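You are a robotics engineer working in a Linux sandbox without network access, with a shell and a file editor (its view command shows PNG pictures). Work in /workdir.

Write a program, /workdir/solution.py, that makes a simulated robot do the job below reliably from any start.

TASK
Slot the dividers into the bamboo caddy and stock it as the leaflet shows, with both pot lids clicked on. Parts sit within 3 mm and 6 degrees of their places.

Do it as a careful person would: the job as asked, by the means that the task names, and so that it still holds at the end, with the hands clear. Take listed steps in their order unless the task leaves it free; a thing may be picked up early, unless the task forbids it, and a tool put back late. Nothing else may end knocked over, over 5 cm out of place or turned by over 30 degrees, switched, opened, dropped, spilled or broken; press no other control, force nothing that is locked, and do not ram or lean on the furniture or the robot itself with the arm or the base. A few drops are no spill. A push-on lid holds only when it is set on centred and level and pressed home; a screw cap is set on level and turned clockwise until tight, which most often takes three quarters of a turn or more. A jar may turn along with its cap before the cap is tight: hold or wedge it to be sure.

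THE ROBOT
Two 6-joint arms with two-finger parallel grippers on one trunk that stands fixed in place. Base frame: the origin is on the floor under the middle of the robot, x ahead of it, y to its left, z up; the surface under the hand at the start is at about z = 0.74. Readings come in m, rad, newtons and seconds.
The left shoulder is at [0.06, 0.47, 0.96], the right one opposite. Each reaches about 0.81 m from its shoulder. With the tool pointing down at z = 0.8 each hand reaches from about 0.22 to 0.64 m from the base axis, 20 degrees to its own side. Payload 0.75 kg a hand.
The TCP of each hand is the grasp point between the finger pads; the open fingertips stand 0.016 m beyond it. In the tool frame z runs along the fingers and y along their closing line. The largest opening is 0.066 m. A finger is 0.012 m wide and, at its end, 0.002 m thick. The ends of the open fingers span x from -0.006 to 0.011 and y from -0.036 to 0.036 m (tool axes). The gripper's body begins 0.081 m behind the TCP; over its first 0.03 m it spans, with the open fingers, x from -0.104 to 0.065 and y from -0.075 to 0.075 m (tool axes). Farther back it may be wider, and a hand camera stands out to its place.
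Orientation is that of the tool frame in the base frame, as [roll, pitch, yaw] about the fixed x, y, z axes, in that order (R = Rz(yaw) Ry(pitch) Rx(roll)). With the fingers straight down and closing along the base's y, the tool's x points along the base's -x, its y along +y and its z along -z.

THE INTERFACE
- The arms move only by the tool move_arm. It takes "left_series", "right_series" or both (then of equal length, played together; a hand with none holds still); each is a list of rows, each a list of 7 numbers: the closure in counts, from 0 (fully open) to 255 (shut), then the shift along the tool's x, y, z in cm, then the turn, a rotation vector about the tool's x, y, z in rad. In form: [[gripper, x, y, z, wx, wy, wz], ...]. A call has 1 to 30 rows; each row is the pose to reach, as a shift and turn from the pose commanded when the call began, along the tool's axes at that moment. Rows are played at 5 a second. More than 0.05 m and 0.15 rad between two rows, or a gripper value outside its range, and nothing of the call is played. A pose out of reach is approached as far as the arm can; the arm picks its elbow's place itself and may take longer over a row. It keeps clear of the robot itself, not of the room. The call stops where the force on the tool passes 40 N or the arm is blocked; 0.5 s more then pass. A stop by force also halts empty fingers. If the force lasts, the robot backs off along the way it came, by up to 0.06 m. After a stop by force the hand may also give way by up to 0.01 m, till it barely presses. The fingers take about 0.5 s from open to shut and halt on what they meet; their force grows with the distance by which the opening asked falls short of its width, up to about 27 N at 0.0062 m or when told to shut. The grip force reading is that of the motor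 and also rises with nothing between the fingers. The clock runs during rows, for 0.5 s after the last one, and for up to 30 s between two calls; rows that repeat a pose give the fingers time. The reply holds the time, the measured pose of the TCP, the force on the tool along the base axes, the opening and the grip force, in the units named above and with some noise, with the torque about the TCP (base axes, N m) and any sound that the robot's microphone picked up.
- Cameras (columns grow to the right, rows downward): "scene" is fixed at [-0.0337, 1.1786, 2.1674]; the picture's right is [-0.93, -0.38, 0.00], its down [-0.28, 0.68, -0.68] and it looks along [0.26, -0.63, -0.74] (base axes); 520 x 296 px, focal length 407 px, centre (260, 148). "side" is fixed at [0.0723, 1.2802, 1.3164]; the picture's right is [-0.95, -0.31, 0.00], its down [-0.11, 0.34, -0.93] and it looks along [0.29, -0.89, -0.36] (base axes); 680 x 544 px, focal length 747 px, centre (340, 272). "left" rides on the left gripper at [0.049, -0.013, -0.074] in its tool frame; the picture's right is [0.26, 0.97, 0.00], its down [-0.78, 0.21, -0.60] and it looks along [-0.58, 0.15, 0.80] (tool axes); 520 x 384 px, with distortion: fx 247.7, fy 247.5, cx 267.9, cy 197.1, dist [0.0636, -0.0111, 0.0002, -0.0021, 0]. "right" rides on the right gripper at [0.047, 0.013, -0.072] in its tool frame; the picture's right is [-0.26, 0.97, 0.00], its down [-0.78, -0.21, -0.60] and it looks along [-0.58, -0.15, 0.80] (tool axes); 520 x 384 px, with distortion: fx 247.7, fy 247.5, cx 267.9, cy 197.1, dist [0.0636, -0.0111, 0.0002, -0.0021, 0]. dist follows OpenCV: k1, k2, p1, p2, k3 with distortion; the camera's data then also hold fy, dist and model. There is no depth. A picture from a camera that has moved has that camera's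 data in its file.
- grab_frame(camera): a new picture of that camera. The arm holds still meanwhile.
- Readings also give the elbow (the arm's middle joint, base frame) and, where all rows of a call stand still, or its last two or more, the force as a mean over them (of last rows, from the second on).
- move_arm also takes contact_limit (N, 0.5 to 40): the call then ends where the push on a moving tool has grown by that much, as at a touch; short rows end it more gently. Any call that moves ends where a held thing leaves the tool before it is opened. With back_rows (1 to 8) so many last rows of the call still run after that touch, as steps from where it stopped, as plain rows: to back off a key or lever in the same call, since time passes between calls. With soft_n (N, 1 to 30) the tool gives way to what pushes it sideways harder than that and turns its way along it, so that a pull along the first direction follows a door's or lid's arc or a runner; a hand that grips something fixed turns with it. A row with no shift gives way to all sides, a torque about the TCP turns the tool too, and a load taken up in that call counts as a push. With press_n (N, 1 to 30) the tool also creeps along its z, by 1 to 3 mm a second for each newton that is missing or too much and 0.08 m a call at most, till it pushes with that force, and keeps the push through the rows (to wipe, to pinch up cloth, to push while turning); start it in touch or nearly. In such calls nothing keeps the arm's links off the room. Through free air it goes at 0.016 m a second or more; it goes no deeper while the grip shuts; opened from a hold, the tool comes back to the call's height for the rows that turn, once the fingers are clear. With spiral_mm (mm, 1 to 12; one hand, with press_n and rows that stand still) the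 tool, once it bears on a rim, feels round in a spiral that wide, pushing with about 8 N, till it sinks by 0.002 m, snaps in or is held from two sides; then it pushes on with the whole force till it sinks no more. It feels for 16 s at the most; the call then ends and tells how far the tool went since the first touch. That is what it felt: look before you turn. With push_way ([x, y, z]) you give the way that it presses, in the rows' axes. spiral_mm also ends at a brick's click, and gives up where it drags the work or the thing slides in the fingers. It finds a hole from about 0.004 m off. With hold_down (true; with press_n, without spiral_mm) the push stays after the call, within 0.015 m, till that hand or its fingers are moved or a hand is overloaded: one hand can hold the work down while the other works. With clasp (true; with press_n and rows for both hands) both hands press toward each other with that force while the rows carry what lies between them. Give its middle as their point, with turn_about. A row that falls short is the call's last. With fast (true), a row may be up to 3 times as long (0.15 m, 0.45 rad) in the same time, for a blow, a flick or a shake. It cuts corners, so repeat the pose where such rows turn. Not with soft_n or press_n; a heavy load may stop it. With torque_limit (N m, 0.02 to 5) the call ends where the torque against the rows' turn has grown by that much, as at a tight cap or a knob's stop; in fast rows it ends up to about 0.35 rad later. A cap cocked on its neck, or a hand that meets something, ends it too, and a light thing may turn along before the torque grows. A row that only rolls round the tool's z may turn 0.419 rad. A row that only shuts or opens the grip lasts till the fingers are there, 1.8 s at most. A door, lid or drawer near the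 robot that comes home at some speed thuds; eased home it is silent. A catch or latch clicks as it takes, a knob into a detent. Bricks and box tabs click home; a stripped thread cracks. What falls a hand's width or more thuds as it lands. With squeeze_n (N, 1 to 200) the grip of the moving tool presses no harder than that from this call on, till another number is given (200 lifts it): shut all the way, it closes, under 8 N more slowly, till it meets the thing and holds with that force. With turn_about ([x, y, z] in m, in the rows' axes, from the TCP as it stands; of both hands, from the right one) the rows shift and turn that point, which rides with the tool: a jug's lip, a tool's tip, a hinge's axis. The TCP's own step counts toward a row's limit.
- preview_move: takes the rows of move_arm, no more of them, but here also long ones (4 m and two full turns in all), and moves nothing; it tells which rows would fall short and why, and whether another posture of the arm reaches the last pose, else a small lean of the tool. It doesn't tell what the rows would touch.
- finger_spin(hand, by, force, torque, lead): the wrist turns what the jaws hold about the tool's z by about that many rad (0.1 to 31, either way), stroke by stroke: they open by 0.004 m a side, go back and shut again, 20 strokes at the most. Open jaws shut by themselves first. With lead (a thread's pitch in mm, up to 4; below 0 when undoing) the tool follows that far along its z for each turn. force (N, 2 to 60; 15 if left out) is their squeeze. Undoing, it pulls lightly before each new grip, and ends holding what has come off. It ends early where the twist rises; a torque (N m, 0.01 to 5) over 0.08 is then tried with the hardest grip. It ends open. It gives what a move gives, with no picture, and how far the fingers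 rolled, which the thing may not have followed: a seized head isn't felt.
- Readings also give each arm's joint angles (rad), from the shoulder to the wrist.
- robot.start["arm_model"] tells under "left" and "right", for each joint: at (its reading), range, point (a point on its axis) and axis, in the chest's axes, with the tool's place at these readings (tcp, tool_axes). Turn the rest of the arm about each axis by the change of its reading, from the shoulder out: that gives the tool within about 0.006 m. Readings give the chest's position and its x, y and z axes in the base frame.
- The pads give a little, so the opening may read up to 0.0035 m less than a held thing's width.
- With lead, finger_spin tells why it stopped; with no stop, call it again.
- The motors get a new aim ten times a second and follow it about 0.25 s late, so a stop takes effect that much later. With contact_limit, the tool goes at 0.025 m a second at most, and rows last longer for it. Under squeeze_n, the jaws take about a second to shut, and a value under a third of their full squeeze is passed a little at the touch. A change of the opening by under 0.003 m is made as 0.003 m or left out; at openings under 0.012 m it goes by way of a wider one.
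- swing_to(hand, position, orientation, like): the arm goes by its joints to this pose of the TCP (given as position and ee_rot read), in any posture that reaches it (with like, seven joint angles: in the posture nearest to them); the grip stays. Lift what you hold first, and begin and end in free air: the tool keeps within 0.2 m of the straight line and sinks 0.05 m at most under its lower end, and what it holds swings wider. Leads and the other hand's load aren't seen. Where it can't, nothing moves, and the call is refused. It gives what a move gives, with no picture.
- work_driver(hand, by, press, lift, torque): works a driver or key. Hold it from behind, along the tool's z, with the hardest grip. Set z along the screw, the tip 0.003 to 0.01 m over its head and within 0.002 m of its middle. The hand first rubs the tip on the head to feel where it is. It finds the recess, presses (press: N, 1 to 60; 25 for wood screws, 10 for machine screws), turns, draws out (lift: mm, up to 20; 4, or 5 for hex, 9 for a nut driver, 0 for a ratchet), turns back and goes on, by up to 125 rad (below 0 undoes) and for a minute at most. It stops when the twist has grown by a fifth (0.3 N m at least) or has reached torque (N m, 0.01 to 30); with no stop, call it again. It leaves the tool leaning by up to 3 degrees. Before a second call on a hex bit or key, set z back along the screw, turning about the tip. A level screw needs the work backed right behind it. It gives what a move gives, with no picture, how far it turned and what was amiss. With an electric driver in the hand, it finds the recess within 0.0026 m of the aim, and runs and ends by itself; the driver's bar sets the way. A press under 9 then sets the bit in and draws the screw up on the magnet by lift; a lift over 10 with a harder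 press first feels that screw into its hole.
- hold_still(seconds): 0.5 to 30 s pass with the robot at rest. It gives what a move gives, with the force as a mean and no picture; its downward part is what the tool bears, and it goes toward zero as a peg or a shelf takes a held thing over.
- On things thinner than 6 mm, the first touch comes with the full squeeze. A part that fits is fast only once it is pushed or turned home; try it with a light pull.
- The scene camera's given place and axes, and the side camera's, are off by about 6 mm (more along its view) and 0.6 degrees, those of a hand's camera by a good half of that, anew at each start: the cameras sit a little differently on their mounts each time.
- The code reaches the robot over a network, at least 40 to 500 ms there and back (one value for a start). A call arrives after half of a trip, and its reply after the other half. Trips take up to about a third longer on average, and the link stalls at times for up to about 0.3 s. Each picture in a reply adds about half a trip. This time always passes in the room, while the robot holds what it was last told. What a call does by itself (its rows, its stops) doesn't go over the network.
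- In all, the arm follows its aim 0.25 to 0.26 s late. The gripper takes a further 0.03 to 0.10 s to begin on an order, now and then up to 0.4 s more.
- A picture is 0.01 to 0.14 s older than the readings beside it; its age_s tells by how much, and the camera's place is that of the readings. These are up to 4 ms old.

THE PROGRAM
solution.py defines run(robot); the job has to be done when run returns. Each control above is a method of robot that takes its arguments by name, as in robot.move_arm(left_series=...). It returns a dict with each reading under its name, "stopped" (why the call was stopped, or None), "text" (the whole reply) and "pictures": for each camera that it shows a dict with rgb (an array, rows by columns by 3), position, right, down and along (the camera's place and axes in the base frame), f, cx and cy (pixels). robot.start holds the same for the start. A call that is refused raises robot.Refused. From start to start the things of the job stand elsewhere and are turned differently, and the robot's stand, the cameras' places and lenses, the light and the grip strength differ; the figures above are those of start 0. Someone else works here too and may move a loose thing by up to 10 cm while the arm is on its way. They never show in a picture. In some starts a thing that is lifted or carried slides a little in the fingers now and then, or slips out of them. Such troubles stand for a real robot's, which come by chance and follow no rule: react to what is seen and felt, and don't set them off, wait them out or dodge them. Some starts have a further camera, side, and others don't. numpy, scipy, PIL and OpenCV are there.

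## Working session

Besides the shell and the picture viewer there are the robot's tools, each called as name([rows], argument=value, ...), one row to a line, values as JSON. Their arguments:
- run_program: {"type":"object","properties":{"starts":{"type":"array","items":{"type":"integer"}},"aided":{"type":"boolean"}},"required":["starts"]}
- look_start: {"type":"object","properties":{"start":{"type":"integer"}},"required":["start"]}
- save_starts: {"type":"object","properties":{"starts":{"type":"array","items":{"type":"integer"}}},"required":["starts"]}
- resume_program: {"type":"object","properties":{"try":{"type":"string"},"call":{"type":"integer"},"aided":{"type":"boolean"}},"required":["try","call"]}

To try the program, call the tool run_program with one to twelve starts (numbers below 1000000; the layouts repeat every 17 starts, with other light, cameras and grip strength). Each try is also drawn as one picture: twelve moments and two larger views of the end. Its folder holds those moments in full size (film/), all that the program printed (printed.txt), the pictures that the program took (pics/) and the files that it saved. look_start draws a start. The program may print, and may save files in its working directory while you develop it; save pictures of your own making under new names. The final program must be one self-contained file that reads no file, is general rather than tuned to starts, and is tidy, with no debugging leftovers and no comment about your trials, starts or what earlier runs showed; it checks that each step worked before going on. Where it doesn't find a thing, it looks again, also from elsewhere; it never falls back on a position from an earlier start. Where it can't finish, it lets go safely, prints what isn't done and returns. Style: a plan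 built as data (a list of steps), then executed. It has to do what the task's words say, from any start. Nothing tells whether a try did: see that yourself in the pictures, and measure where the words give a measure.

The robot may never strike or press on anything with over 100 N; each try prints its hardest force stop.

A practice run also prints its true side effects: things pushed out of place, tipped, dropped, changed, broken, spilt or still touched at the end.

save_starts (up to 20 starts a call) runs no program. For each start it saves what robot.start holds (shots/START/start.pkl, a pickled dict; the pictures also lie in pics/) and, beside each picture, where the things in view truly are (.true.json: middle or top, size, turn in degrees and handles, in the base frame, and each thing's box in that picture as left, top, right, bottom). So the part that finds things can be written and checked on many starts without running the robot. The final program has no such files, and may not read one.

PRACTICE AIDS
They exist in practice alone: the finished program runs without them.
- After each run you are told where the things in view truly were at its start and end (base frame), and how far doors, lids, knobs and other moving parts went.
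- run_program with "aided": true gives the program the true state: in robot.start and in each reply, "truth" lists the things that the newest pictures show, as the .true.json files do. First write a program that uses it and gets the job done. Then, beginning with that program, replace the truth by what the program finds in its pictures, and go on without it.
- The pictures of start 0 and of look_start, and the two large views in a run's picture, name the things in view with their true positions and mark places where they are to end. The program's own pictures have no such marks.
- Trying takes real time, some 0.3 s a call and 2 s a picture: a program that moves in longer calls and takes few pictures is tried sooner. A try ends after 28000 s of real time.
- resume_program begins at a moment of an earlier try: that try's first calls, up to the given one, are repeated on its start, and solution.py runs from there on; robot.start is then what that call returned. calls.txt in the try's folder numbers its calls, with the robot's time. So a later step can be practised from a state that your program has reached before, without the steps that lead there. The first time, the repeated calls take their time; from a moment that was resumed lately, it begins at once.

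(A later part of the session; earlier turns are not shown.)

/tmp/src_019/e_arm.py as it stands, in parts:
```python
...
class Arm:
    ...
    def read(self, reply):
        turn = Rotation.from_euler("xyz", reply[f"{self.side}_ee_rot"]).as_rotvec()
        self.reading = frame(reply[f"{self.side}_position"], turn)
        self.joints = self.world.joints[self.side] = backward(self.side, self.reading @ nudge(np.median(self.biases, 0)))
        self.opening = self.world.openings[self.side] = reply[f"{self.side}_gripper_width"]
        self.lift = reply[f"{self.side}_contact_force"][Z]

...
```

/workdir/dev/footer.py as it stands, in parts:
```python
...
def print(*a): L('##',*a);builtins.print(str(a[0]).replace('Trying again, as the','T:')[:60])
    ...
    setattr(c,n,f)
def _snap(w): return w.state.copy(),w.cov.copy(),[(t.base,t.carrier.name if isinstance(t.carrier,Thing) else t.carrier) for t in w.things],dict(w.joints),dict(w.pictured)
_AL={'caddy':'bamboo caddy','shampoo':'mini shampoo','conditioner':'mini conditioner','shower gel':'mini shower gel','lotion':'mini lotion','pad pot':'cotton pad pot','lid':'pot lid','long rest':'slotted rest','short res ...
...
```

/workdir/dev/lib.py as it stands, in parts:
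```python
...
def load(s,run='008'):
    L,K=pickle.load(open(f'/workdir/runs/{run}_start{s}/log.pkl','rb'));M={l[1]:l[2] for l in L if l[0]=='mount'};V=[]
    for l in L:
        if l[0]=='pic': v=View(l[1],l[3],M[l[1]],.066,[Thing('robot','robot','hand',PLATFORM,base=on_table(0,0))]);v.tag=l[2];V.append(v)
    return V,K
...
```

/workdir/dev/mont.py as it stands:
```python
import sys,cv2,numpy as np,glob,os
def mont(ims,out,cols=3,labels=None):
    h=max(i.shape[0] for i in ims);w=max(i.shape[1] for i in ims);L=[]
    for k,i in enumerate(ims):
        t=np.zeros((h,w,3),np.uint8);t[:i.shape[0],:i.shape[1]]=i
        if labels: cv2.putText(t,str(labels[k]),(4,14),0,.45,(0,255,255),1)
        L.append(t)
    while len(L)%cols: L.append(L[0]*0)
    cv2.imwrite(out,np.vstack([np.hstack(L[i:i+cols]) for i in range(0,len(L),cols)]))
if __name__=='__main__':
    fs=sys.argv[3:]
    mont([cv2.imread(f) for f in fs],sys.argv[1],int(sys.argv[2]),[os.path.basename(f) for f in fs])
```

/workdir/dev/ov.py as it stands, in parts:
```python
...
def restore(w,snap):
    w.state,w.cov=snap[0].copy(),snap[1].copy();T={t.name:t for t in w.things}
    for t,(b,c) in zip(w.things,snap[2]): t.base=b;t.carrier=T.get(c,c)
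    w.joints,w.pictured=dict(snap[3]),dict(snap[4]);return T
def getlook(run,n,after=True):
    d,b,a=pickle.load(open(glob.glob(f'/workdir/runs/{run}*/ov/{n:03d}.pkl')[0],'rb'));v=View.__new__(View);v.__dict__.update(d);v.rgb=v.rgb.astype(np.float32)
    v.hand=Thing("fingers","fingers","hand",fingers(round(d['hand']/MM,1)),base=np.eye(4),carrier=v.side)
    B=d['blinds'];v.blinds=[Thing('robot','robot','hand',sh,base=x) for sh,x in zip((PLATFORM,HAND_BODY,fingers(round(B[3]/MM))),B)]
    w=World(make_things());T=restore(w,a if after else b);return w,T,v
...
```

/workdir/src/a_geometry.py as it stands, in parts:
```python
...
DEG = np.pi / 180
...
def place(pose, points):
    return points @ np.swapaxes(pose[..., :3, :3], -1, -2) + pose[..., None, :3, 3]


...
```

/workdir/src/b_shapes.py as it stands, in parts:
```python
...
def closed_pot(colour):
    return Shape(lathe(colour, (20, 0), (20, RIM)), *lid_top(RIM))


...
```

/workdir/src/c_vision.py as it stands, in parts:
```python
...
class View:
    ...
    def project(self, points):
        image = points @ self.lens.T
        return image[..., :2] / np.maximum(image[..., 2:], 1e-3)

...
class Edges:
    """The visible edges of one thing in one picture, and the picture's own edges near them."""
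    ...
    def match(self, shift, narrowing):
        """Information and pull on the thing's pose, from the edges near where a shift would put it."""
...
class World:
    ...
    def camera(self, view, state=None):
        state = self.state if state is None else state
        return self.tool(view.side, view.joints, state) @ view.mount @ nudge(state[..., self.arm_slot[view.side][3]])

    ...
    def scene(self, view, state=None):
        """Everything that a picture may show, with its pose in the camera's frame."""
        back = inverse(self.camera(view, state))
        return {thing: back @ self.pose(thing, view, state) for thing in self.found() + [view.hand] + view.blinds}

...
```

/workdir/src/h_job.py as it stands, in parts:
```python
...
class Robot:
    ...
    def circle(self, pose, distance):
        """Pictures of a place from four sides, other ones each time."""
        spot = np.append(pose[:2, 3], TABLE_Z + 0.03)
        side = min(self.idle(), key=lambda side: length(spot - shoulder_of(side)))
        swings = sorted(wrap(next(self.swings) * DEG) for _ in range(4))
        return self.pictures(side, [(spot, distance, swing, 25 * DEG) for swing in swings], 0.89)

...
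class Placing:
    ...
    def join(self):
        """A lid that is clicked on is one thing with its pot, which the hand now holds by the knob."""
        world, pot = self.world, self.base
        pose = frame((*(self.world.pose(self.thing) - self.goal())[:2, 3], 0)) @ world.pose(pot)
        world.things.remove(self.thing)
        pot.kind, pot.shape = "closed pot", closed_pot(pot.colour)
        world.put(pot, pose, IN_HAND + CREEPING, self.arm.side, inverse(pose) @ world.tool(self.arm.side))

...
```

View /workdir/runs/020_start21/film.png

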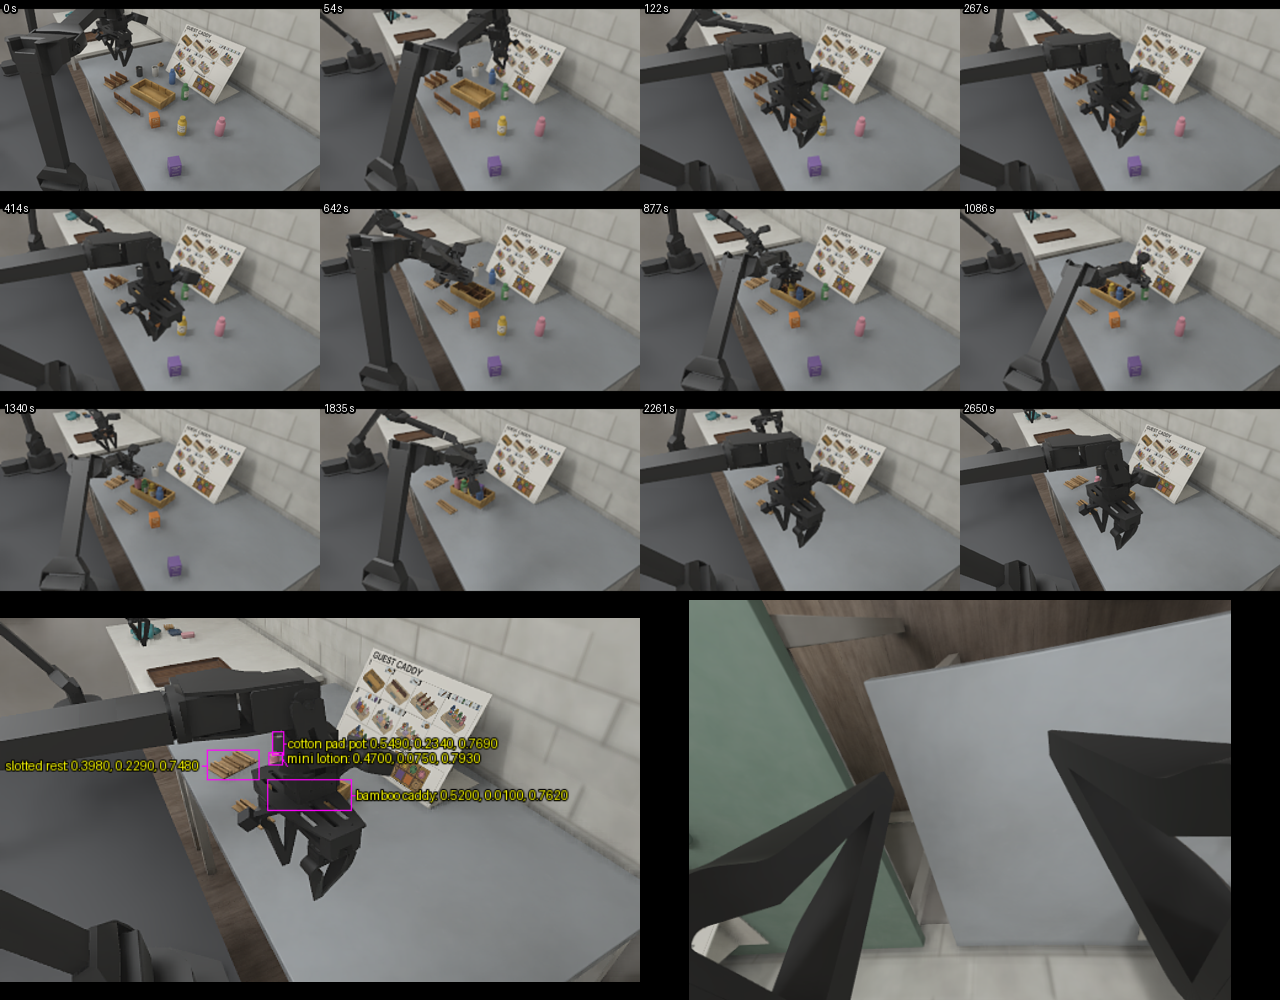

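```bash
cd /workdir && sed -n '236,300p;361,428p' runs/020_start21/log.txt | cut -c1-170
```

```text
  look 83 l conditioner=86 | rel [-0.5 0.7 1.4 -0.4 0.3 -0.1] hand [-0.6 -0.1 1.4 0.9] | err [2.7 -7.2 1.6] tilt 1 z [8.0 98.0]
  LETGO drop 0
    reach z=122.9 [-3.3 0.5 0.9 -0.2 -0.1 -0.1] F [-1 -2 -9]
  look 84 r conditioner=89 | rel [-0.8 0.5 -0.0 -0.3 0.0 -0.1] | err [2.3 -6.8 0.2] tilt 0 z [8.0 98.0]
  look 85 l conditioner=71 | rel [-0.8 0.4 -0.0 -0.4 0.0 -0.1] | err [2.5 -6.8 0.2] tilt 0 z [8.0 98.0]
PICK shower gel right tilt 44 v [-8.9 -2.4 91.3] call 419 t 943.2
  look 86 r showergel=62 | err [1.9 -8.9 -0.3] tilt 0 z [0.0 90.0]
    reach z=117.0 [-4.6 0.2 -2.8 -0.1 -0.3 -0.1] F [7 4 7]
  look 87 r showergel=34 | err [1.9 -8.9 -0.3] tilt 0 z [0.0 90.0]
## Trying again, as the shower gel isn't where it was.
    reach z=172.2 [-2.6 -1.7 -3.6 0.2 -0.2 0.1] F [20 14 -3]
SEARCH shower gel call 428
  found [655.0 -102.5 740.0] call 438
PICK shower gel right tilt 44 v [-8.9 -2.4 91.3] call 438 t 986.7
  look 88 r showergel=59 | err [1.4 -8.4 -0.0] tilt 0 z [0.0 90.0]
    reach z=117.2 [0.2 0.7 0.4 -0.1 0.2 0.0] F [5 4 6]
  look 89 r showergel=39 | err [1.4 -8.4 -0.0] tilt 0 z [0.0 90.0]
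## Trying again, as the shower gel isn't where it was.
    reach z=166.6 [-0.4 1.0 -0.2 0.3 0.2 -0.0] F [-2 -2 -9]
SEARCH shower gel call 446
  found [654.9 -102.2 740.0] call 456
PICK shower gel right tilt 44 v [-8.9 -2.4 91.3] call 456 t 1022.4
  look 90 r showergel=64 | err [1.3 -8.4 -0.0] tilt 0 z [0.0 90.0]
    reach z=117.2 [-1.9 -0.6 -0.4 -0.0 0.1 0.1] F [-1 -2  5]
  look 91 r showergel=36 | err [1.3 -8.4 -0.0] tilt 0 z [0.0 90.0]
## Trying again, as the shower gel isn't where it was.
    reach z=168.6 [-1.5 -1.1 -0.8 0.1 0.0 0.3] F [ 4  3 -9]
SEARCH shower gel call 464
  found [654.9 -101.9 740.0] call 474
PICK shower gel right tilt 44 v [-8.9 -2.4 91.3] call 474 t 1059.7
  look 92 r showergel=60 | err [1.4 -8.3 -0.0] tilt 0 z [0.0 90.0]
    reach z=117.2 [-7.2 0.7 -4.3 0.1 -0.8 0.2] F [5 4 6]
  look 93 r showergel=46 | err [1.2 -8.5 -0.0] tilt 0 z [0.0 90.0]
    reach z=107.2 [-3.4 0.8 -1.8 0.2 -0.3 0.5] F [4 4 5]
    trim 5
    reach z=97.2 [-1.7 0.6 -0.9 -0.1 -0.2 -0.1] F [22 18 -6]
    reach z=91.2 [2.0 -0.3 0.0 -0.1 0.2 0.1] F [-8 -7  4]
    fingers -> 22.1 13.2
PLACE shower gel caddy [25.5 25.5 8.0] call 490
    reach z=108.8 [3.9 -1.7 2.9 0.1 0.4 -0.0] F [10  8 -9]
  look 94 r showergel=64 | rel [1.5 0.5 56.6 -0.3 -0.1 0.5] hand [3.0 0.5 -0.0 -0.3] | err [4.1 -7.0 -0.1] tilt 1 z [64.0 155.0]
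  look 95 l showergel=91 | rel [1.5 0.3 56.9 -0.3 -0.6 0.5] hand [3.1 0.4 0.2 -0.8] | err [3.8 -7.1 0.2] tilt 1 z [64.0 155.0]
    reach z=51.3 [-1.3 -1.6 -5.4 -0.5 0.3 -0.1] F [ -9 -16   2]
    trim 3
    dip 6.2 went 5.2 [ -6 -11   1]
    reach z=35.3 [-0.4 -0.4 2.1 -0.2 0.1 -0.2] F [-2 -3  4]
  look 96 l showergel=82 | rel [-0.5 -0.8 28.7 -0.1 -0.1 -0.2] hand [2.9 0.4 -0.3 -1.0] | err [3.4 -7.0 -0.0] tilt 1 z [37.0 127.0]
    reach z=14.3 [-0.9 0.1 -0.5 -0.3 0.2 -0.2] F [ -9 -15   2]
    trim 5
    dip 5.1 went 3.2 [2 4 5]
  look 97 l showergel=90 | rel [-1.0 -0.7 0.6 -0.1 -0.0 -0.4] hand [2.4 0.2 -0.6 -0.8] | err [3.9 -7.0 -0.1] tilt 1 z [9.0 100.0]
    reach z=14.3 [-0.9 -0.5 -2.1 -0.3 -0.1 -0.1] F [13 19 -8]
    trim 2
    dip 5.8 went 5.3 [ -7 -10   3]
  look 98 l showergel=87 | rel [-3.0 -0.5 -0.7 -0.4 0.9 0.1] hand [1.6 -0.0 -0.7 -0.2] | err [3.5 -6.6 -0.5] tilt 0 z [8.0 98.0]
    reach z=14.3 [-0.8 -0.4 -2.0 -0.4 0.3 -0.2] F [ 6  8 -9]
    trim 4
    dip 5.6 went 0.6 [3 4 3]
  look 99 l showergel=90 | rel [0.8 1.2 3.7 0.3 -0.4 -0.5] hand [2.0 0.1 -1.1 -0.5] | err [3.2 -7.1 -1.0] tilt 1 z [12.0 103.0]
  LETGO drop 0
    reach z=125.9 [0.7 0.1 0.0 -0.1 -0.2 -0.3] F [-1 -2 -9]
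  look 100 r showergel=63 | rel [0.1 1.8 -0.0 -0.4 1.6 -0.5] | err [2.7 -7.5 0.3] tilt 0 z [8.0 98.0]
  look 101 l showergel=90 | rel [0.3 1.9 -0.1 -0.4 1.5 -0.5] | err [3.0 -7.3 0.2] tilt 0 z [8.0 98.0]
PICK lotion right tilt 37 v [-6.5 3.7 91.7] call 528 t 1185.3
  look 102 r lotion=87 | err [-2.3 -8.8 0.0] tilt 0 z [0.0 90.0]
PLACE shower cap box caddy [-25.5 -25.5 8.0] call 630
    reach z=87.2 [-2.4 -1.1 3.3 -0.3 0.3 -0.1] F [ -2   0 -10]
  look 117 r showercapbox=79 | rel [0.5 0.0 53.7 0.6 0.3 0.0] hand [-0.1 0.3 -2.7 0.6] | err [2.0 -7.8 0.1] tilt 1 z [62.0 123.0]
  look 118 l showercapbox=91 | rel [0.4 0.3 54.3 0.7 0.6 0.1] hand [-0.3 0.4 -2.3 0.8] | err [2.1 -7.7 0.8] tilt 1 z [62.0 123.0]
    reach z=51.4 [4.0 2.2 -5.9 0.5 -0.9 0.2] F [1 0 4]
    trim 7
    dip 4.8 went 5.0 [-23 -24   0]
    reach z=35.4 [1.4 -0.4 1.1 -0.1 -0.7 0.1] F [-18 -18   3]
  look 119 l showercapbox=88 | rel [0.9 -0.1 25.3 -0.1 -0.0 0.1] hand [-0.8 0.4 -4.9 1.5] | err [2.8 -8.5 1.7] tilt 1 z [32.0 93.0]
    reach z=23.4 [-0.9 -0.5 0.9 -0.2 0.4 0.2] F [ 0 -1  3]
    trim 3
    dip 4.3 went 4.4 [-10 -12   3]
  look 120 l showercapbox=71 | rel [2.3 2.6 7.2 0.5 -1.9 -0.4] hand [0.9 0.3 -5.8 -0.1] | err [3.0 -7.8 0.6] tilt 3 z [14.0 76.0]
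    reach z=23.4 [-1.9 -2.1 3.2 -0.2 0.2 0.1] F [20 20 -4]
    trim 7
    dip 4.1 went 1.9 [4 5 5]
  look 121 l showercapbox=76 | rel [0.7 -1.3 9.8 0.1 -1.2 -0.4] hand [2.6 0.3 -6.5 -1.8] | err [3.0 -6.9 0.2] tilt 3 z [17.0 80.0]
    reach z=23.4 [-2.7 -1.7 2.0 -0.0 0.2 -0.1] F [25 26 -4]
    trim 8
    dip 6.0 went 3.2 [-2 -2  4]
  look 122 l showercapbox=69 | rel [1.8 -1.0 11.0 -0.3 -1.0 -0.1] hand [4.0 0.3 -6.5 -2.9] | err [3.0 -6.8 0.4] tilt 3 z [18.0 80.0]
    reach z=23.4 [0.4 0.4 2.9 -0.2 -0.5 -0.2] F [13 15 -6]
    trim 3
    dip 4.4 went 8.5 [-18 -20   2]
  look 123 l showercapbox=75 | rel [4.1 1.6 4.5 0.3 -2.2 0.3] hand [4.3 0.3 -6.2 -3.9] | err [2.1 -7.5 0.9] tilt 2 z [11.0 73.0]
  LETGO drop 9
    reach z=111.1 [-1.6 0.6 -0.3 -0.2 -0.1 0.4] F [-2 -2 -8]
  look 124 r longd=43 showercapbox=100 | rel [3.4 1.6 -0.0 -0.0 -0.6 0.3] | err [2.1 -8.4 0.4] tilt 0 z [8.0 68.0]
  look 125 l showercapbox=72 | rel [3.5 1.9 0.1 0.2 -0.7 0.3] | err [2.1 -8.3 0.5] tilt 0 z [8.0 68.0]
PICK bath cube box right tilt 44 v [0.0 12.3 67.8] call 686 t 1559.3
  look 126 r bathcubebox=100 | err [0.3 -5.6 -0.1] tilt 0 z [0.0 60.0]
    reach z=93.7 [-1.6 2.8 -2.6 -0.7 -0.2 0.3] F [2 3 7]
  look 127 r bathcubebox=91 | err [0.8 -5.9 -0.1] tilt 0 z [0.0 60.0]
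    reach z=83.6 [-0.6 0.9 -0.2 -0.4 0.1 -0.1] F [0 1 5]
    trim 1
    reach z=73.6 [0.1 0.3 -1.1 -0.0 -0.1 -0.1] F [0 1 5]
    reach z=67.6 [0.0 0.2 0.4 -0.2 -0.3 -0.3] F [-2  0  5]
    fingers -> 39.7 4.7
PLACE bath cube box caddy [25.5 -25.5 8.0] call 700
    reach z=85.9 [1.3 -1.4 0.6 0.3 0.3 0.1] F [  2   2 -10]
  look 128 r bathcubebox=82 | rel [-1.5 1.0 51.4 0.9 0.0 -0.0] hand [0.3 -0.7 0.2 -0.2] | err [3.7 -7.6 -0.2] tilt 0 z [59.0 120.0]
  look 129 l longd=44 bathcubebox=85 | rel [-1.5 1.4 51.6 0.8 0.1 0.0] hand [0.3 -0.4 0.3 -0.2] | err [3.5 -7.7 0.0] tilt 0 z [59.0 120.0]
    reach z=51.4 [-1.6 2.2 -5.1 1.2 0.5 -0.4] F [-10 -14   3]
    trim 4
    dip 7.2 went 8.1 [-6 -9  4]
    reach z=35.4 [-0.1 0.3 1.9 -0.2 0.1 -0.5] F [-15 -21   3]
  look 130 l bathcubebox=92 | rel [-0.2 0.4 28.8 -0.3 0.1 -0.6] hand [0.3 -0.5 0.3 -0.2] | err [3.7 -8.1 0.2] tilt 1 z [36.0 97.0]
    reach z=32.4 [1.5 1.0 0.5 -0.0 0.0 -0.2] F [-16 -21   4]
    trim 4
    dip 4.5 went 2.2 [-1 -1  3]
  look 131 l bathcubebox=85 | rel [0.1 2.9 18.7 1.9 -0.1 0.4] hand [0.3 1.8 -0.3 -0.2] | err [3.4 -8.1 0.1] tilt 2 z [26.0 88.0]
    reach z=32.4 [1.1 -0.0 -0.9 -0.1 -0.1 -0.1] F [20 25 -7]
    trim 9
    dip 8.4 went 9.3 [-5 -8  4]
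  look 132 l bathcubebox=85 | rel [-0.4 3.2 15.8 1.9 0.3 -0.2] hand [0.3 3.4 -0.7 -0.1] | err [3.2 -7.6 0.2] tilt 2 z [23.0 85.0]
    reach z=32.4 [1.0 -0.1 1.6 0.0 -0.4 0.1] F [18 25 -9]
    trim 5
    dip 8.1 went 8.5 [-12 -17   5]
  look 133 l longd=44 bathcubebox=90 | rel [-0.5 2.9 16.1 1.8 0.3 0.5] hand [0.3 4.6 -1.2 -0.1] | err [3.5 -7.5 0.5] tilt 2 z [23.0 85.0]
    reach z=32.4 [-0.7 0.5 -0.5 0.5 0.1 -0.4] F [15 20 -9]
    trim 7
    dip 6.1 went 4.3 [-5 -8  4]
  look 134 l bathcubebox=85 | rel [-0.3 3.1 18.0 2.5 0.6 -0.2] hand [0.3 7.0 -2.5 -0.1] | err [3.5 -8.1 0.4] tilt 3 z [25.0 87.0]
  LETGO drop 18
    reach z=118.2 [1.2 -1.0 -0.1 0.2 0.0 0.1] F [ 6  8 -7]
  look 135 r longd=40 bathcubebox=93 | rel [-0.7 2.8 0.0 0.6 -0.4 -0.6] | err [2.5 -8.6 0.4] tilt 0 z [8.0 68.0]
  look 136 l bathcubebox=78 | rel [-0.8 2.3 -0.1 0.5 -0.1 -0.6] | err [3.3 -8.3 0.3] tilt 0 z [8.0 68.0]
PICK bath cube box left tilt 30 v [17.4 -0.0 70.9] call 756 t 1749.1
```

```bash
cd /workdir/dev && cat > j1.py <<'EOF'
from lib import *
R=[]
for f in glob.glob('/workdir/runs/0[12][09]_*/moves.pkl'):
    M=[m for m in pickle.load(open(f,'rb')) if len(m)==9];way={}
    for side,start,tg,end,aim,w,learn,n,pace in M:
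        if side in way:
            for j in range(6): R.append((j,(tg[j]-start[j])/DEG,(end[j]-tg[j])/DEG,way[side][j],w[j],n,pace,learn))
        way[side]=w
R=np.array(R);print(len(R))
for j in range(6):
    r=R[(R[:,0]==j)&(R[:,6]<.0051)];print('joint',j)
    t=r[(r[:,5]==3)&(r[:,6]<.0016)&(np.abs(r[:,1])>.015)];print('  trim n',len(t),'mean %.2f sd %.2f'%(t[:,2].mean(),t[:,2].std()))
    r=r[r[:,6]>.0016];z=r[np.abs(r[:,1])<.015];print('  still sd %.2f'%z[:,2].std())
    for name,sel in(('same',np.sign(r[:,1])==r[:,3]),('rev',np.sign(r[:,1])==-r[:,3])):
        o=[]
        for lo,hi in((.015,.1),(.1,.2),(.2,.4),(.4,.8),(.8,2),(2,9)):
            x=r[sel&(np.abs(r[:,1])>lo)&(np.abs(r[:,1])<=hi)];e=x[:,2]*np.sign(x[:,1])
            o.append('%4d %+.2f±%.2f'%(len(x),e.mean() if len(x) else 0,e.std() if len(x) else 0))
        print('  ',name,' | '.join(o))
EOF
python j1.py 2>&1 | grep -v Warn
```

```text
44304
joint 0
  trim n 411 mean -0.01 sd 0.11
  still sd 0.07
   same   64 -0.01±0.08 |   74 -0.04±0.08 |   67 -0.03±0.10 |   16 -0.02±0.13 |    7 -0.03±0.34 |    1 -0.38±0.00
   rev  100 +0.01±0.09 |  193 -0.01±0.10 |  176 -0.02±0.12 |   59 -0.04±0.13 |   14 -0.17±0.28 |    0 +0.00±0.00
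joint 1
  trim n 1499 mean 0.02 sd 0.17
  still sd 0.17
   same    9 -0.00±0.06 |   20 -0.01±0.14 |  104 +0.03±0.22 |  542 -0.07±0.20 |  831 -0.08±0.24 |  264 -0.07±0.30
   rev   28 +0.07±0.11 |   49 -0.00±0.17 |   87 -0.04±0.18 |  244 -0.12±0.20 |  254 -0.12±0.27 |  386 -0.07±0.29
joint 2
  trim n 833 mean 0.08 sd 0.33
  still sd 0.26
   same    0 +0.00±0.00 |    0 +0.00±0.00 |    6 -0.13±0.20 |  123 -0.10±0.22 |  294 -0.19±0.33 |  228 -0.19±0.34
   rev    0 +0.00±0.00 |    0 +0.00±0.00 |    5 -0.07±0.37 |  144 +0.04±0.32 |  204 -0.03±0.36 |   53 +0.07±0.44
joint 3
  trim n 959 mean 0.01 sd 0.27
  still sd 0.20
   same   27 +0.05±0.22 |  118 +0.00±0.19 |  215 -0.02±0.23 |  219 +0.00±0.24 |  239 -0.06±0.31 |  147 -0.12±0.40
   rev   25 +0.05±0.18 |  103 +0.04±0.20 |  208 -0.00±0.21 |  198 +0.03±0.26 |  155 -0.03±0.31 |  101 +0.01±0.42
joint 4
  trim n 877 mean 0.02 sd 0.25
  still sd 0.30
   same    0 +0.00±0.00 |   25 +0.13±0.24 |   55 +0.13±0.30 |  253 +0.06±0.27 |  603 -0.02±0.29 |  445 -0.11±0.33
   rev    0 +0.00±0.00 |   11 +0.22±0.33 |   38 +0.16±0.27 |  237 -0.01±0.27 |  351 -0.05±0.32 |  374 +0.02±0.28
joint 5
  trim n 1356 mean 0.00 sd 0.27
  still sd 0.27
   same   45 +0.11±0.17 |  187 +0.03±0.23 |  255 +0.03±0.26 |  258 -0.03±0.27 |  289 -0.05±0.33 |  191 -0.06±0.41
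   rev   43 -0.00±0.21 |  118 +0.06±0.23 |  189 -0.03±0.26 |  228 +0.00±0.28 |  197 -0.01±0.32 |  134 -0.05±0.40
```

```bash
cd /workdir/dev && K=1.5 python ov.py 020_start21 87 93 152 154
```

```text
(no output)
```

View /workdir/pics/a.png

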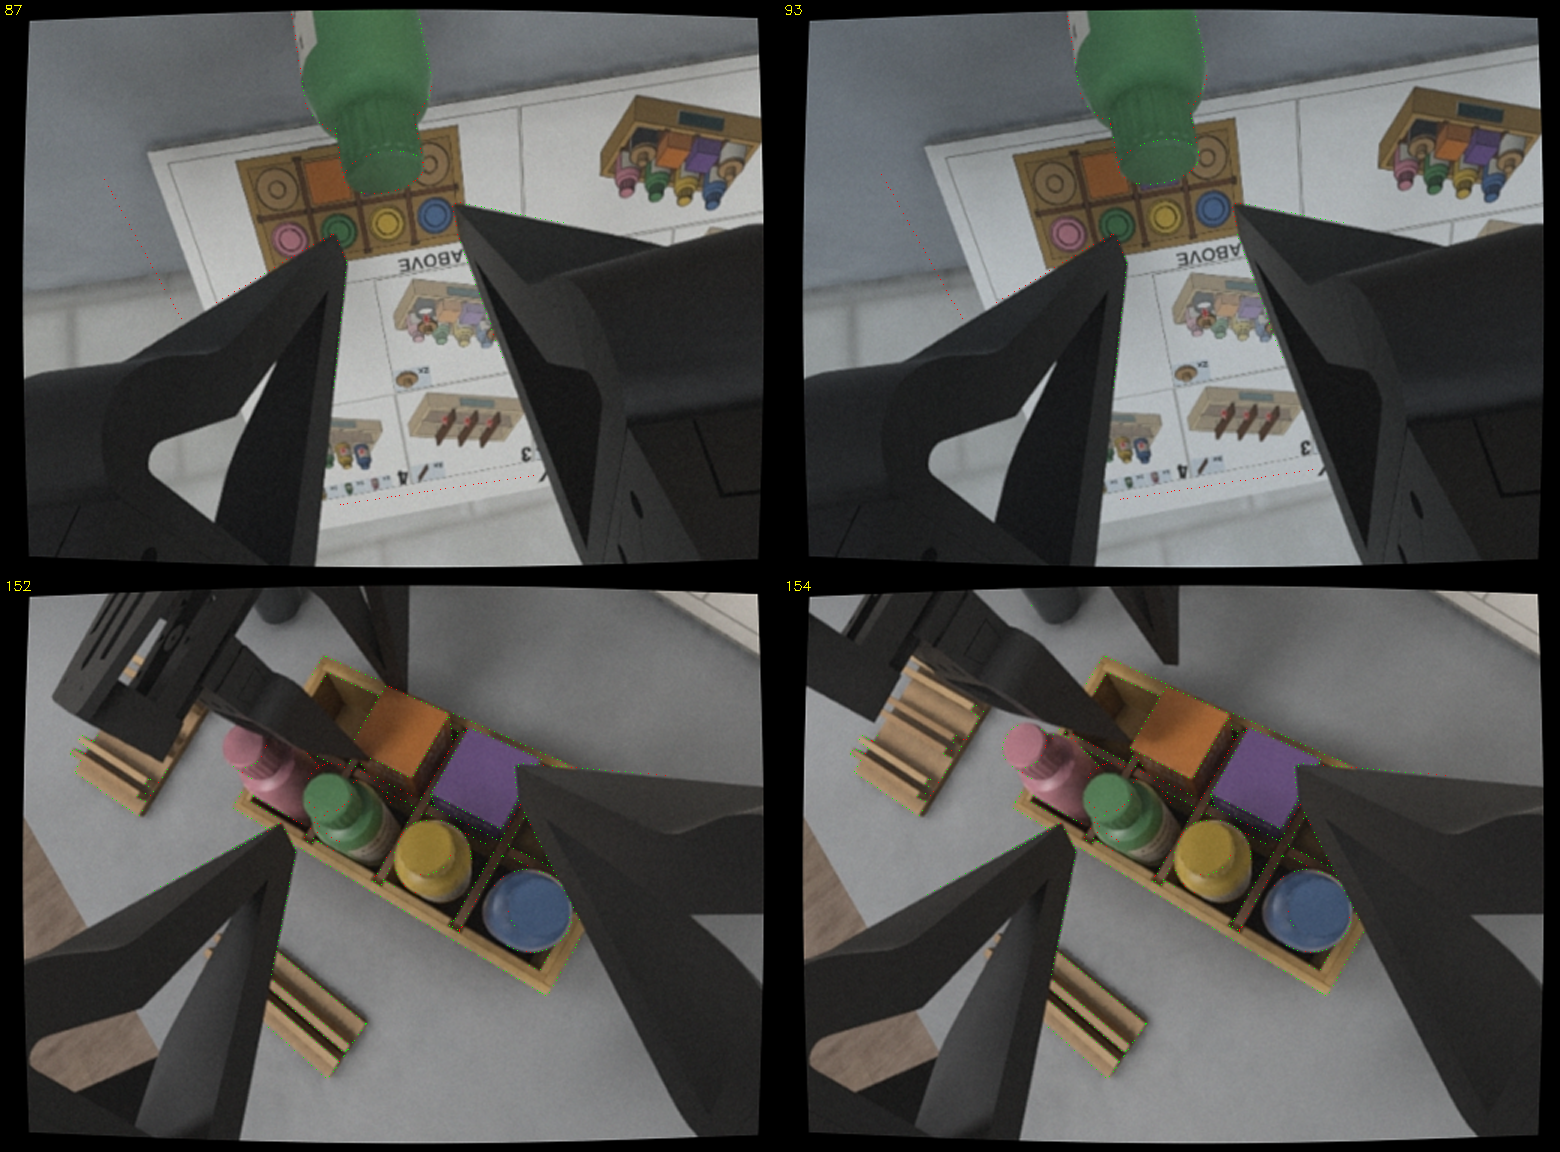

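```bash
cd /workdir && grep -n -A60 "^PLACE lid . pad pot" runs/020_start29/log.txt | cut -c1-170 | grep -v reach; grep -n -B14 "slid too far" runs/020_start20/log.txt | cut -c1-170;  grep -n -B8 "arm was stopped" runs/020_start20/log.txt | cut -c1-250
```

```text
597:PLACE lid 1 pad pot [0.0 0.0 51.0] call 969
599-  look 190 l lid1=60 | rel [-2.2 1.0 27.4 3.3 1.1 -0.2] hand [-0.3 1.1 1.1 0.8] | err [-0.1 -5.3 0.8] tilt 1 z [85.0 114.0]
600-  look 191 r lid1=78 | rel [-2.0 1.2 27.3 3.4 1.1 -0.2] hand [-0.3 1.1 1.1 0.8] | err [-0.2 -5.3 0.7] tilt 1 z [85.0 114.0]
602-    trim 4
603-  look 192 r padpot=33 lid1=73 | rel [0.9 -0.9 11.7 0.5 -0.2 1.7] hand [-0.4 1.7 0.8 1.1] | err [0.6 -4.7 1.2] tilt 5 z [68.0 101.0]
604-    trim 9
605-  look 193 r padpot=27 lid1=78 | rel [-0.3 -1.3 9.5 0.3 -0.0 1.9] hand [-0.4 1.8 0.8 1.3] | err [0.4 -5.1 1.0] tilt 6 z [65.0 99.0]
606-    dip 6.5 went 3.6 [-8 10  7]
607-  look 194 r padpot=10 lid1=66 | rel [-1.0 0.1 5.7 0.5 0.3 2.0] hand [-0.4 1.6 0.8 1.2] | err [0.5 -5.0 0.2] tilt 5 z [62.0 95.0]
608-   text: heard: snap
609-    press 6 [-0.2 1.9 -3.5] [7.1, -6.4, 13.6] [-0.4 2.7 -4.9] [-2.1, 5.3, 15.4] [-0.1 1.4 -4.5] [5.4, -4.5, 2.8]
610-  JOIN
611-PLACE pad pot caddy [76.5 -25.5 8.0] call 1000
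612-  look 195 l padpot=70 | rel [-4.6 3.0 2.1 -0.3 -0.2 -0.6] hand [-0.1 0.7 1.9 0.4] | err [-1.2 -2.8 11.9] tilt 4 z [8.0 69.0]
613-  look 196 r padpot=39 | rel [-4.6 3.0 2.1 -0.2 -0.2 -0.6] hand [-0.1 0.7 1.9 0.4] | err [-1.2 -2.8 11.9] tilt 4 z [8.0 69.0]
615-    trim 2
616-    dip 5.0 went 2.7 [-1  3  4]
617-  look 197 r padpot=36 | rel [0.4 1.5 1.4 0.3 -0.3 0.3] hand [-0.1 0.7 1.9 0.4] | err [0.6 -6.1 12.2] tilt 2 z [8.0 67.0]
619-    trim 2
620-    dip 5.6 went 3.4 [ 4 -5  4]
621-  look 198 r padpot=40 | rel [-1.5 1.2 0.4 1.7 0.7 -0.1] hand [-1.4 2.9 0.9 1.4] | err [-0.8 -5.2 11.2] tilt 1 z [8.0 67.0]
623-    trim 7
624-    dip 4.5 went 3.4 [-3  2  6]
625-  look 199 r padpot=39 | rel [-0.4 -0.3 0.2 -0.3 0.3 -0.1] hand [-1.4 2.9 0.9 1.4] | err [-0.0 -7.4 11.0] tilt 1 z [8.0 67.0]
626-  LETGO drop 0
628-  look 200 l padpot=88 | rel [-0.3 0.8 -0.0 -1.6 0.1 -0.1] | err [0.1 -5.5 10.8] tilt 0 z [8.0 66.0]
629-  look 201 r padpot=36 | rel [-0.3 0.8 -0.0 -1.6 0.1 -0.1] | err [0.1 -5.5 10.8] tilt 0 z [8.0 66.0]
630-  look 202 l 
631-  look 203 l padpot=42
632-  look 204 l 
633-  look 205 r shortd2=42 shampoo=40 padpot=44
634-  look 206 r 
635-  look 207 r padpot=33
636-INSPECT True call 1050
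637-    shampoo [0.7 -1.0 -0.7 -0.0 0.2 119.8] true [0.4 -1.5]
638-    conditioner [0.7 -0.6 -0.4 -0.1 0.1 90.2] true [0.4 0.0]
639-    shower gel [0.5 -0.4 -0.4 -0.1 0.0 59.7] true [0.2 0.6]
640-    lotion [-0.7 -0.4 -0.5 -0.2 0.1 104.9] true [-1.0 1.3]
641-    shower cap box [-0.1 -1.1 -0.2 0.4 -0.1 -0.2] true [-0.4 -1.6]
642-    bath cube box [-0.1 -1.9 -0.2 0.1 0.8 -179.7] true [-0.6 -1.0]
643-    swab pot [0.1 -0.1 0.0 -1.4 -0.9 74.9] true [-0.8 0.0]
644-    pad pot [-0.6 0.3 -0.1 -1.2 -1.7 74.9] true [-2.4 1.8]
645-## The caddy is stocked and both lids are clicked on.
367-  look 120 r showergel=22 showercapbox=96 | rel [-2.7 -2.5 -0.1 -0.2 -0.0 -0.0] | err [-6.4 1.9 -0.0] tilt 0 z [8.0 68.0]
368-  look 121 l showercapbox=96 | rel [-2.7 -2.6 -0.0 -0.1 0.1 0.0] | err [-6.8 2.0 0.0] tilt 0 z [8.0 68.0]
369-PICK shower cap box right tilt 22 ^ [-0.0 -14.4 69.6] call 582 t 1291.8
370-  look 122 r showercapbox=84 | err [-6.6 2.1 0.0] tilt 0 z [8.0 68.0]
371-    reach z=103.6 [1.3 0.4 -1.4 0.2 0.2 -0.2] F [-1 -1  5]
372-  look 123 r shortd1=33 showercapbox=82 | err [-6.6 1.8 0.1] tilt 0 z [8.0 68.0]
373-    reach z=93.7 [1.0 -0.5 -1.1 0.3 0.1 0.0] F [3 2 5]
374-    trim 2
375-    reach z=83.7 [0.4 0.0 1.4 0.0 -0.1 0.2] F [-19 -15   2]
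376-    reach z=77.7 [3.0 -0.0 -1.6 -0.2 0.6 0.9] F [-6 -4  8]
377-    fingers -> 39.4 4.1
378-PLACE shower cap box caddy [-25.5 -25.5 8.0] call 597
379-  look 124 r showergel=41 showercapbox=68 | rel [-3.3 -3.5 -1.0 -0.6 -0.1 -0.1] hand [-0.0 -0.1 -0.8 -0.0] | err [-6.3 2.0 -0.9] tilt 1 z [8.0 68.0]
380-  look 125 l shampoo=37 showercapbox=91 | rel [-3.2 -2.9 -0.8 0.1 -0.1 -0.1] hand [0.0 0.5 -0.6 -0.0] | err [-6.1 2.0 -0.7] tilt 1 z [8.0 68.0]
381:## Trying again, as the shower cap box has slid too far in the fingers.
466-    reach z=93.3 [-2.5 -1.2 1.7 0.7 -0.3 0.0] F [1 1 5]
467-    trim 1
468-    reach z=83.3 [1.9 0.2 -0.9 0.3 0.3 0.3] F [0 0 4]
469-    reach z=77.3 [1.9 0.5 -0.7 0.2 0.3 0.1] F [ 4 -5  5]
470-    fingers -> 40.3 7.1
471-PLACE bath cube box None [390.0 -40.0 740.0] call 723
472-    reach z=98.8 [-7.0 -2.1 6.4 0.5 -0.6 0.0] F [  4  -4 -11]
473-   text: stopped in row 5 (left hand): the held thing left the tool; the commanded pose is now the measured one
474:## Trying again, as the left arm was stopped: stopped in row 5 (left hand): the held thing left the tool; the commanded pose is now the measured one.
--
733-  look 237 r longd=34 bathcubebox=87 | rel [0.5 0.1 23.1 0.2 -0.9 -0.2] hand [1.5 -0.2 6.2 -1.0] | err [-5.6 2.3 -0.9] tilt 2 z [31.0 93.0]
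734-    reach z=32.0 [-0.3 0.4 1.4 -0.6 -0.3 -0.1] F [ 12 -18  -6]
735-    trim 17
736-    dip 5.7 went 4.4 [-17  24   2]
737-    refit bathcubebox 45->82
738-  look 238 r bathcubebox=82 | rel [10.0 2.7 28.0 0.3 -13.7 0.4] hand [14.5 -0.3 12.6 -14.5] | err [-4.4 1.5 -4.8] tilt 15 z [35.0 104.0]
739-    reach z=32.0 [-26.4 12.8 10.1 -1.8 -0.7 0.5] F [ 0 -4 -5]
740-   text: stopped in row 6 (left hand): the force on the tool passed its limit at 40 N (the readings are from after the stop); the commanded pose is now the measured one
741:## Trying again, as the left arm was stopped: stopped in row 6 (left hand): the force on the tool passed its limit at 40 N (the readings are from after the stop); the commanded pose is now the measured one.
```

```bash
cd /workdir/dev && cat > crop.py <<'EOF'
from ov import *
run,name=sys.argv[1:3];N=list(map(int,sys.argv[3:]));ims=[];S=int(os.environ.get('S',460))
for n in N:
    w,T,v=getlook(run,n);t=T[name];p=v.project(place(w.scene(v)[t],t.shape.corners));lo,hi=p.min(0),p.max(0);r=(hi-lo).max()*.62;c=(lo+hi)/2;k=S/(2*r)
    M=np.array([[k,0,-(c[0]-r)*k],[0,k,-(c[1]-r)*k]]);im=cv2.warpAffine(np.clip(v.rgb[...,::-1]*float(os.environ.get('G',150)),0,255).astype(np.uint8),M,(S,S),flags=cv2.INTER_CUBIC)
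    e=Edges(v,t,w.scene(v),w.camera(v)[Z,:3],np.zeros((6,6)))
    if e.count:
        e.match(np.zeros(6),0)
        for q,g in zip(e.pixel,e.weight.sum(1)): cv2.circle(im,tuple((M@[*q,1]).round().astype(int).tolist()),1,(0,255,0) if g>.34 else (0,0,255),-1)
    ims.append(im)
mont(ims,'/workdir/pics/a.png',min(len(N),4),N)
EOF
python - <<'EOF'
s=open('/workdir/dev/ov.py').read()
s=s.replace("""    for t,(b,c) in zip(w.things,snap[2]): t.base=b;t.carrier=T.get(c,c)
""","""    if len(snap[2])<len(w.things):
        k=len(w.things)-len(snap[2]);names=snap[5] if len(snap)>5 else None
        for n in('swab pot','pad pot')[:k]: T[n].kind,T[n].shape='closed pot',closed_pot(T[n].colour)
        w.things[:]=[t for t in w.things if t.name in names] if names else w.things[:-k]
    for t,(b,c) in zip(w.things,snap[2]): t.base=b;t.carrier=T.get(c,c)
""")
open('/workdir/dev/ov.py','w').write(s)
s=open('/workdir/dev/footer.py').read()
s=s.replace("dict(w.joints),dict(w.pictured)","dict(w.joints),dict(w.pictured),[t.name for t in w.things]")
open('/workdir/dev/footer.py','w').write(s)
EOF
grep -n -E "PLACE lid|PICK lid" ../runs/020_start29/log.txt; grep -A3 -E "PLACE lid" ../runs/020_start{29,32,20}/log.txt | grep look | cut -c20-180; python crop.py 020_start29 "pad pot" 195 198 200 201 202 203 204 206; cp ../pics/a.png ../pics/b.png; python crop.py 019_start0 "lid 2" 144 145 146 147 149 150 151 155
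```

```text
552:PICK lid 2 left tilt 12 ^ [-1.1 -1.9 31.4] call 897 t 2005.2
561:PLACE lid 2 swab pot [0.0 0.0 51.0] call 911
588:PICK lid 1 left tilt 37 ^ [-1.9 7.0 30.9] call 953 t 2122.8
597:PLACE lid 1 pad pot [0.0 0.0 51.0] call 969
/log.txt-  look 178 l lid2=74 | rel [0.7 -0.8 29.6 -2.3 0.9 -0.2] hand [-0.1 -0.2 -0.1 1.1] | err [2.4 -4.5 0.4] tilt 1 z [89.0 118.0]
/log.txt-  look 179 r lid2=79 | rel [0.8 -0.7 29.7 -2.2 0.9 -0.2] hand [-0.0 -0.2 -0.0 1.1] | err [2.4 -4.4 0.5] tilt 1 z [89.0 118.0]
/log.txt-  look 190 l lid1=60 | rel [-2.2 1.0 27.4 3.3 1.1 -0.2] hand [-0.3 1.1 1.1 0.8] | err [-0.1 -5.3 0.8] tilt 1 z [85.0 114.0]
/log.txt-  look 191 r lid1=78 | rel [-2.0 1.2 27.3 3.4 1.1 -0.2] hand [-0.3 1.1 1.1 0.8] | err [-0.2 -5.3 0.7] tilt 1 z [85.0 114.0]
/log.txt-  look 152 l lid2=80 | rel [0.6 0.8 21.2 1.8 1.7 0.1] hand [-0.1 0.1 -0.5 2.0] | err [-3.9 -2.2 -0.8] tilt 0 z [21.0 50.0]
/log.txt-  look 153 r shampoo=28 lid2=76 | rel [0.6 1.0 21.5 1.7 1.6 0.2] hand [-0.1 0.1 -0.3 1.9] | err [-3.9 -2.0 -0.5] tilt 0 z [21.0 50.0]
/log.txt-  look 159 r lid2=76 | rel [-0.8 0.5 30.9 -1.6 1.5 0.1] hand [0.2 -0.2 0.9 1.6] | err [-3.8 -1.8 -0.3] tilt 1 z [89.0 118.0]
/log.txt-  look 160 l lid2=76 | rel [-1.0 -0.0 31.0 -1.6 1.5 0.1] hand [0.2 -0.2 1.0 1.6] | err [-4.0 -1.7 -0.2] tilt 1 z [89.0 118.0]
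/log.txt-  look 174 l lid1=63 | rel [-1.2 -2.2 30.0 0.3 0.1 0.2] hand [0.2 0.4 0.8 -0.3] | err [-3.9 -2.3 0.5] tilt 1 z [89.0 117.0]
/log.txt-  look 175 r lid1=69 | rel [-1.3 -2.2 29.5 -0.3 0.4 0.2] hand [0.2 0.3 0.4 0.0] | err [-3.8 -2.5 -0.1] tilt 1 z [89.0 117.0]
/log.txt-  look 179 r longd=4 shortd2=34 shampoo=42 conditioner=18 lid1=40 | rel [2.2 0.8 31.1 -3.2 -0.2 -0.4] hand [-0.0 -0.7 -0.2 0.0] | err [-5.8 2.0 -0.9] ti
/log.txt-  look 180 l conditioner=18 lid1=80 | rel [2.6 1.0 31.9 -2.1 -0.2 -0.4] hand [0.1 -0.5 0.4 -0.0] | err [-5.6 1.9 -0.2] tilt 1 z [90.0 119.0]
/log.txt-  look 193 l shampoo=41 lid2=58 | rel [1.9 -2.1 30.6 -0.4 -0.3 -0.4] hand [0.3 0.1 1.1 0.2] | err [-6.8 2.3 0.9] tilt 2 z [88.0 118.0]
/log.txt-  look 194 r conditioner=6 lid2=69 | rel [2.0 -2.9 30.2 -0.3 -0.5 -0.3] hand [0.4 0.1 0.9 0.1] | err [-6.8 2.3 0.6] tilt 2 z [88.0 118.0]
```

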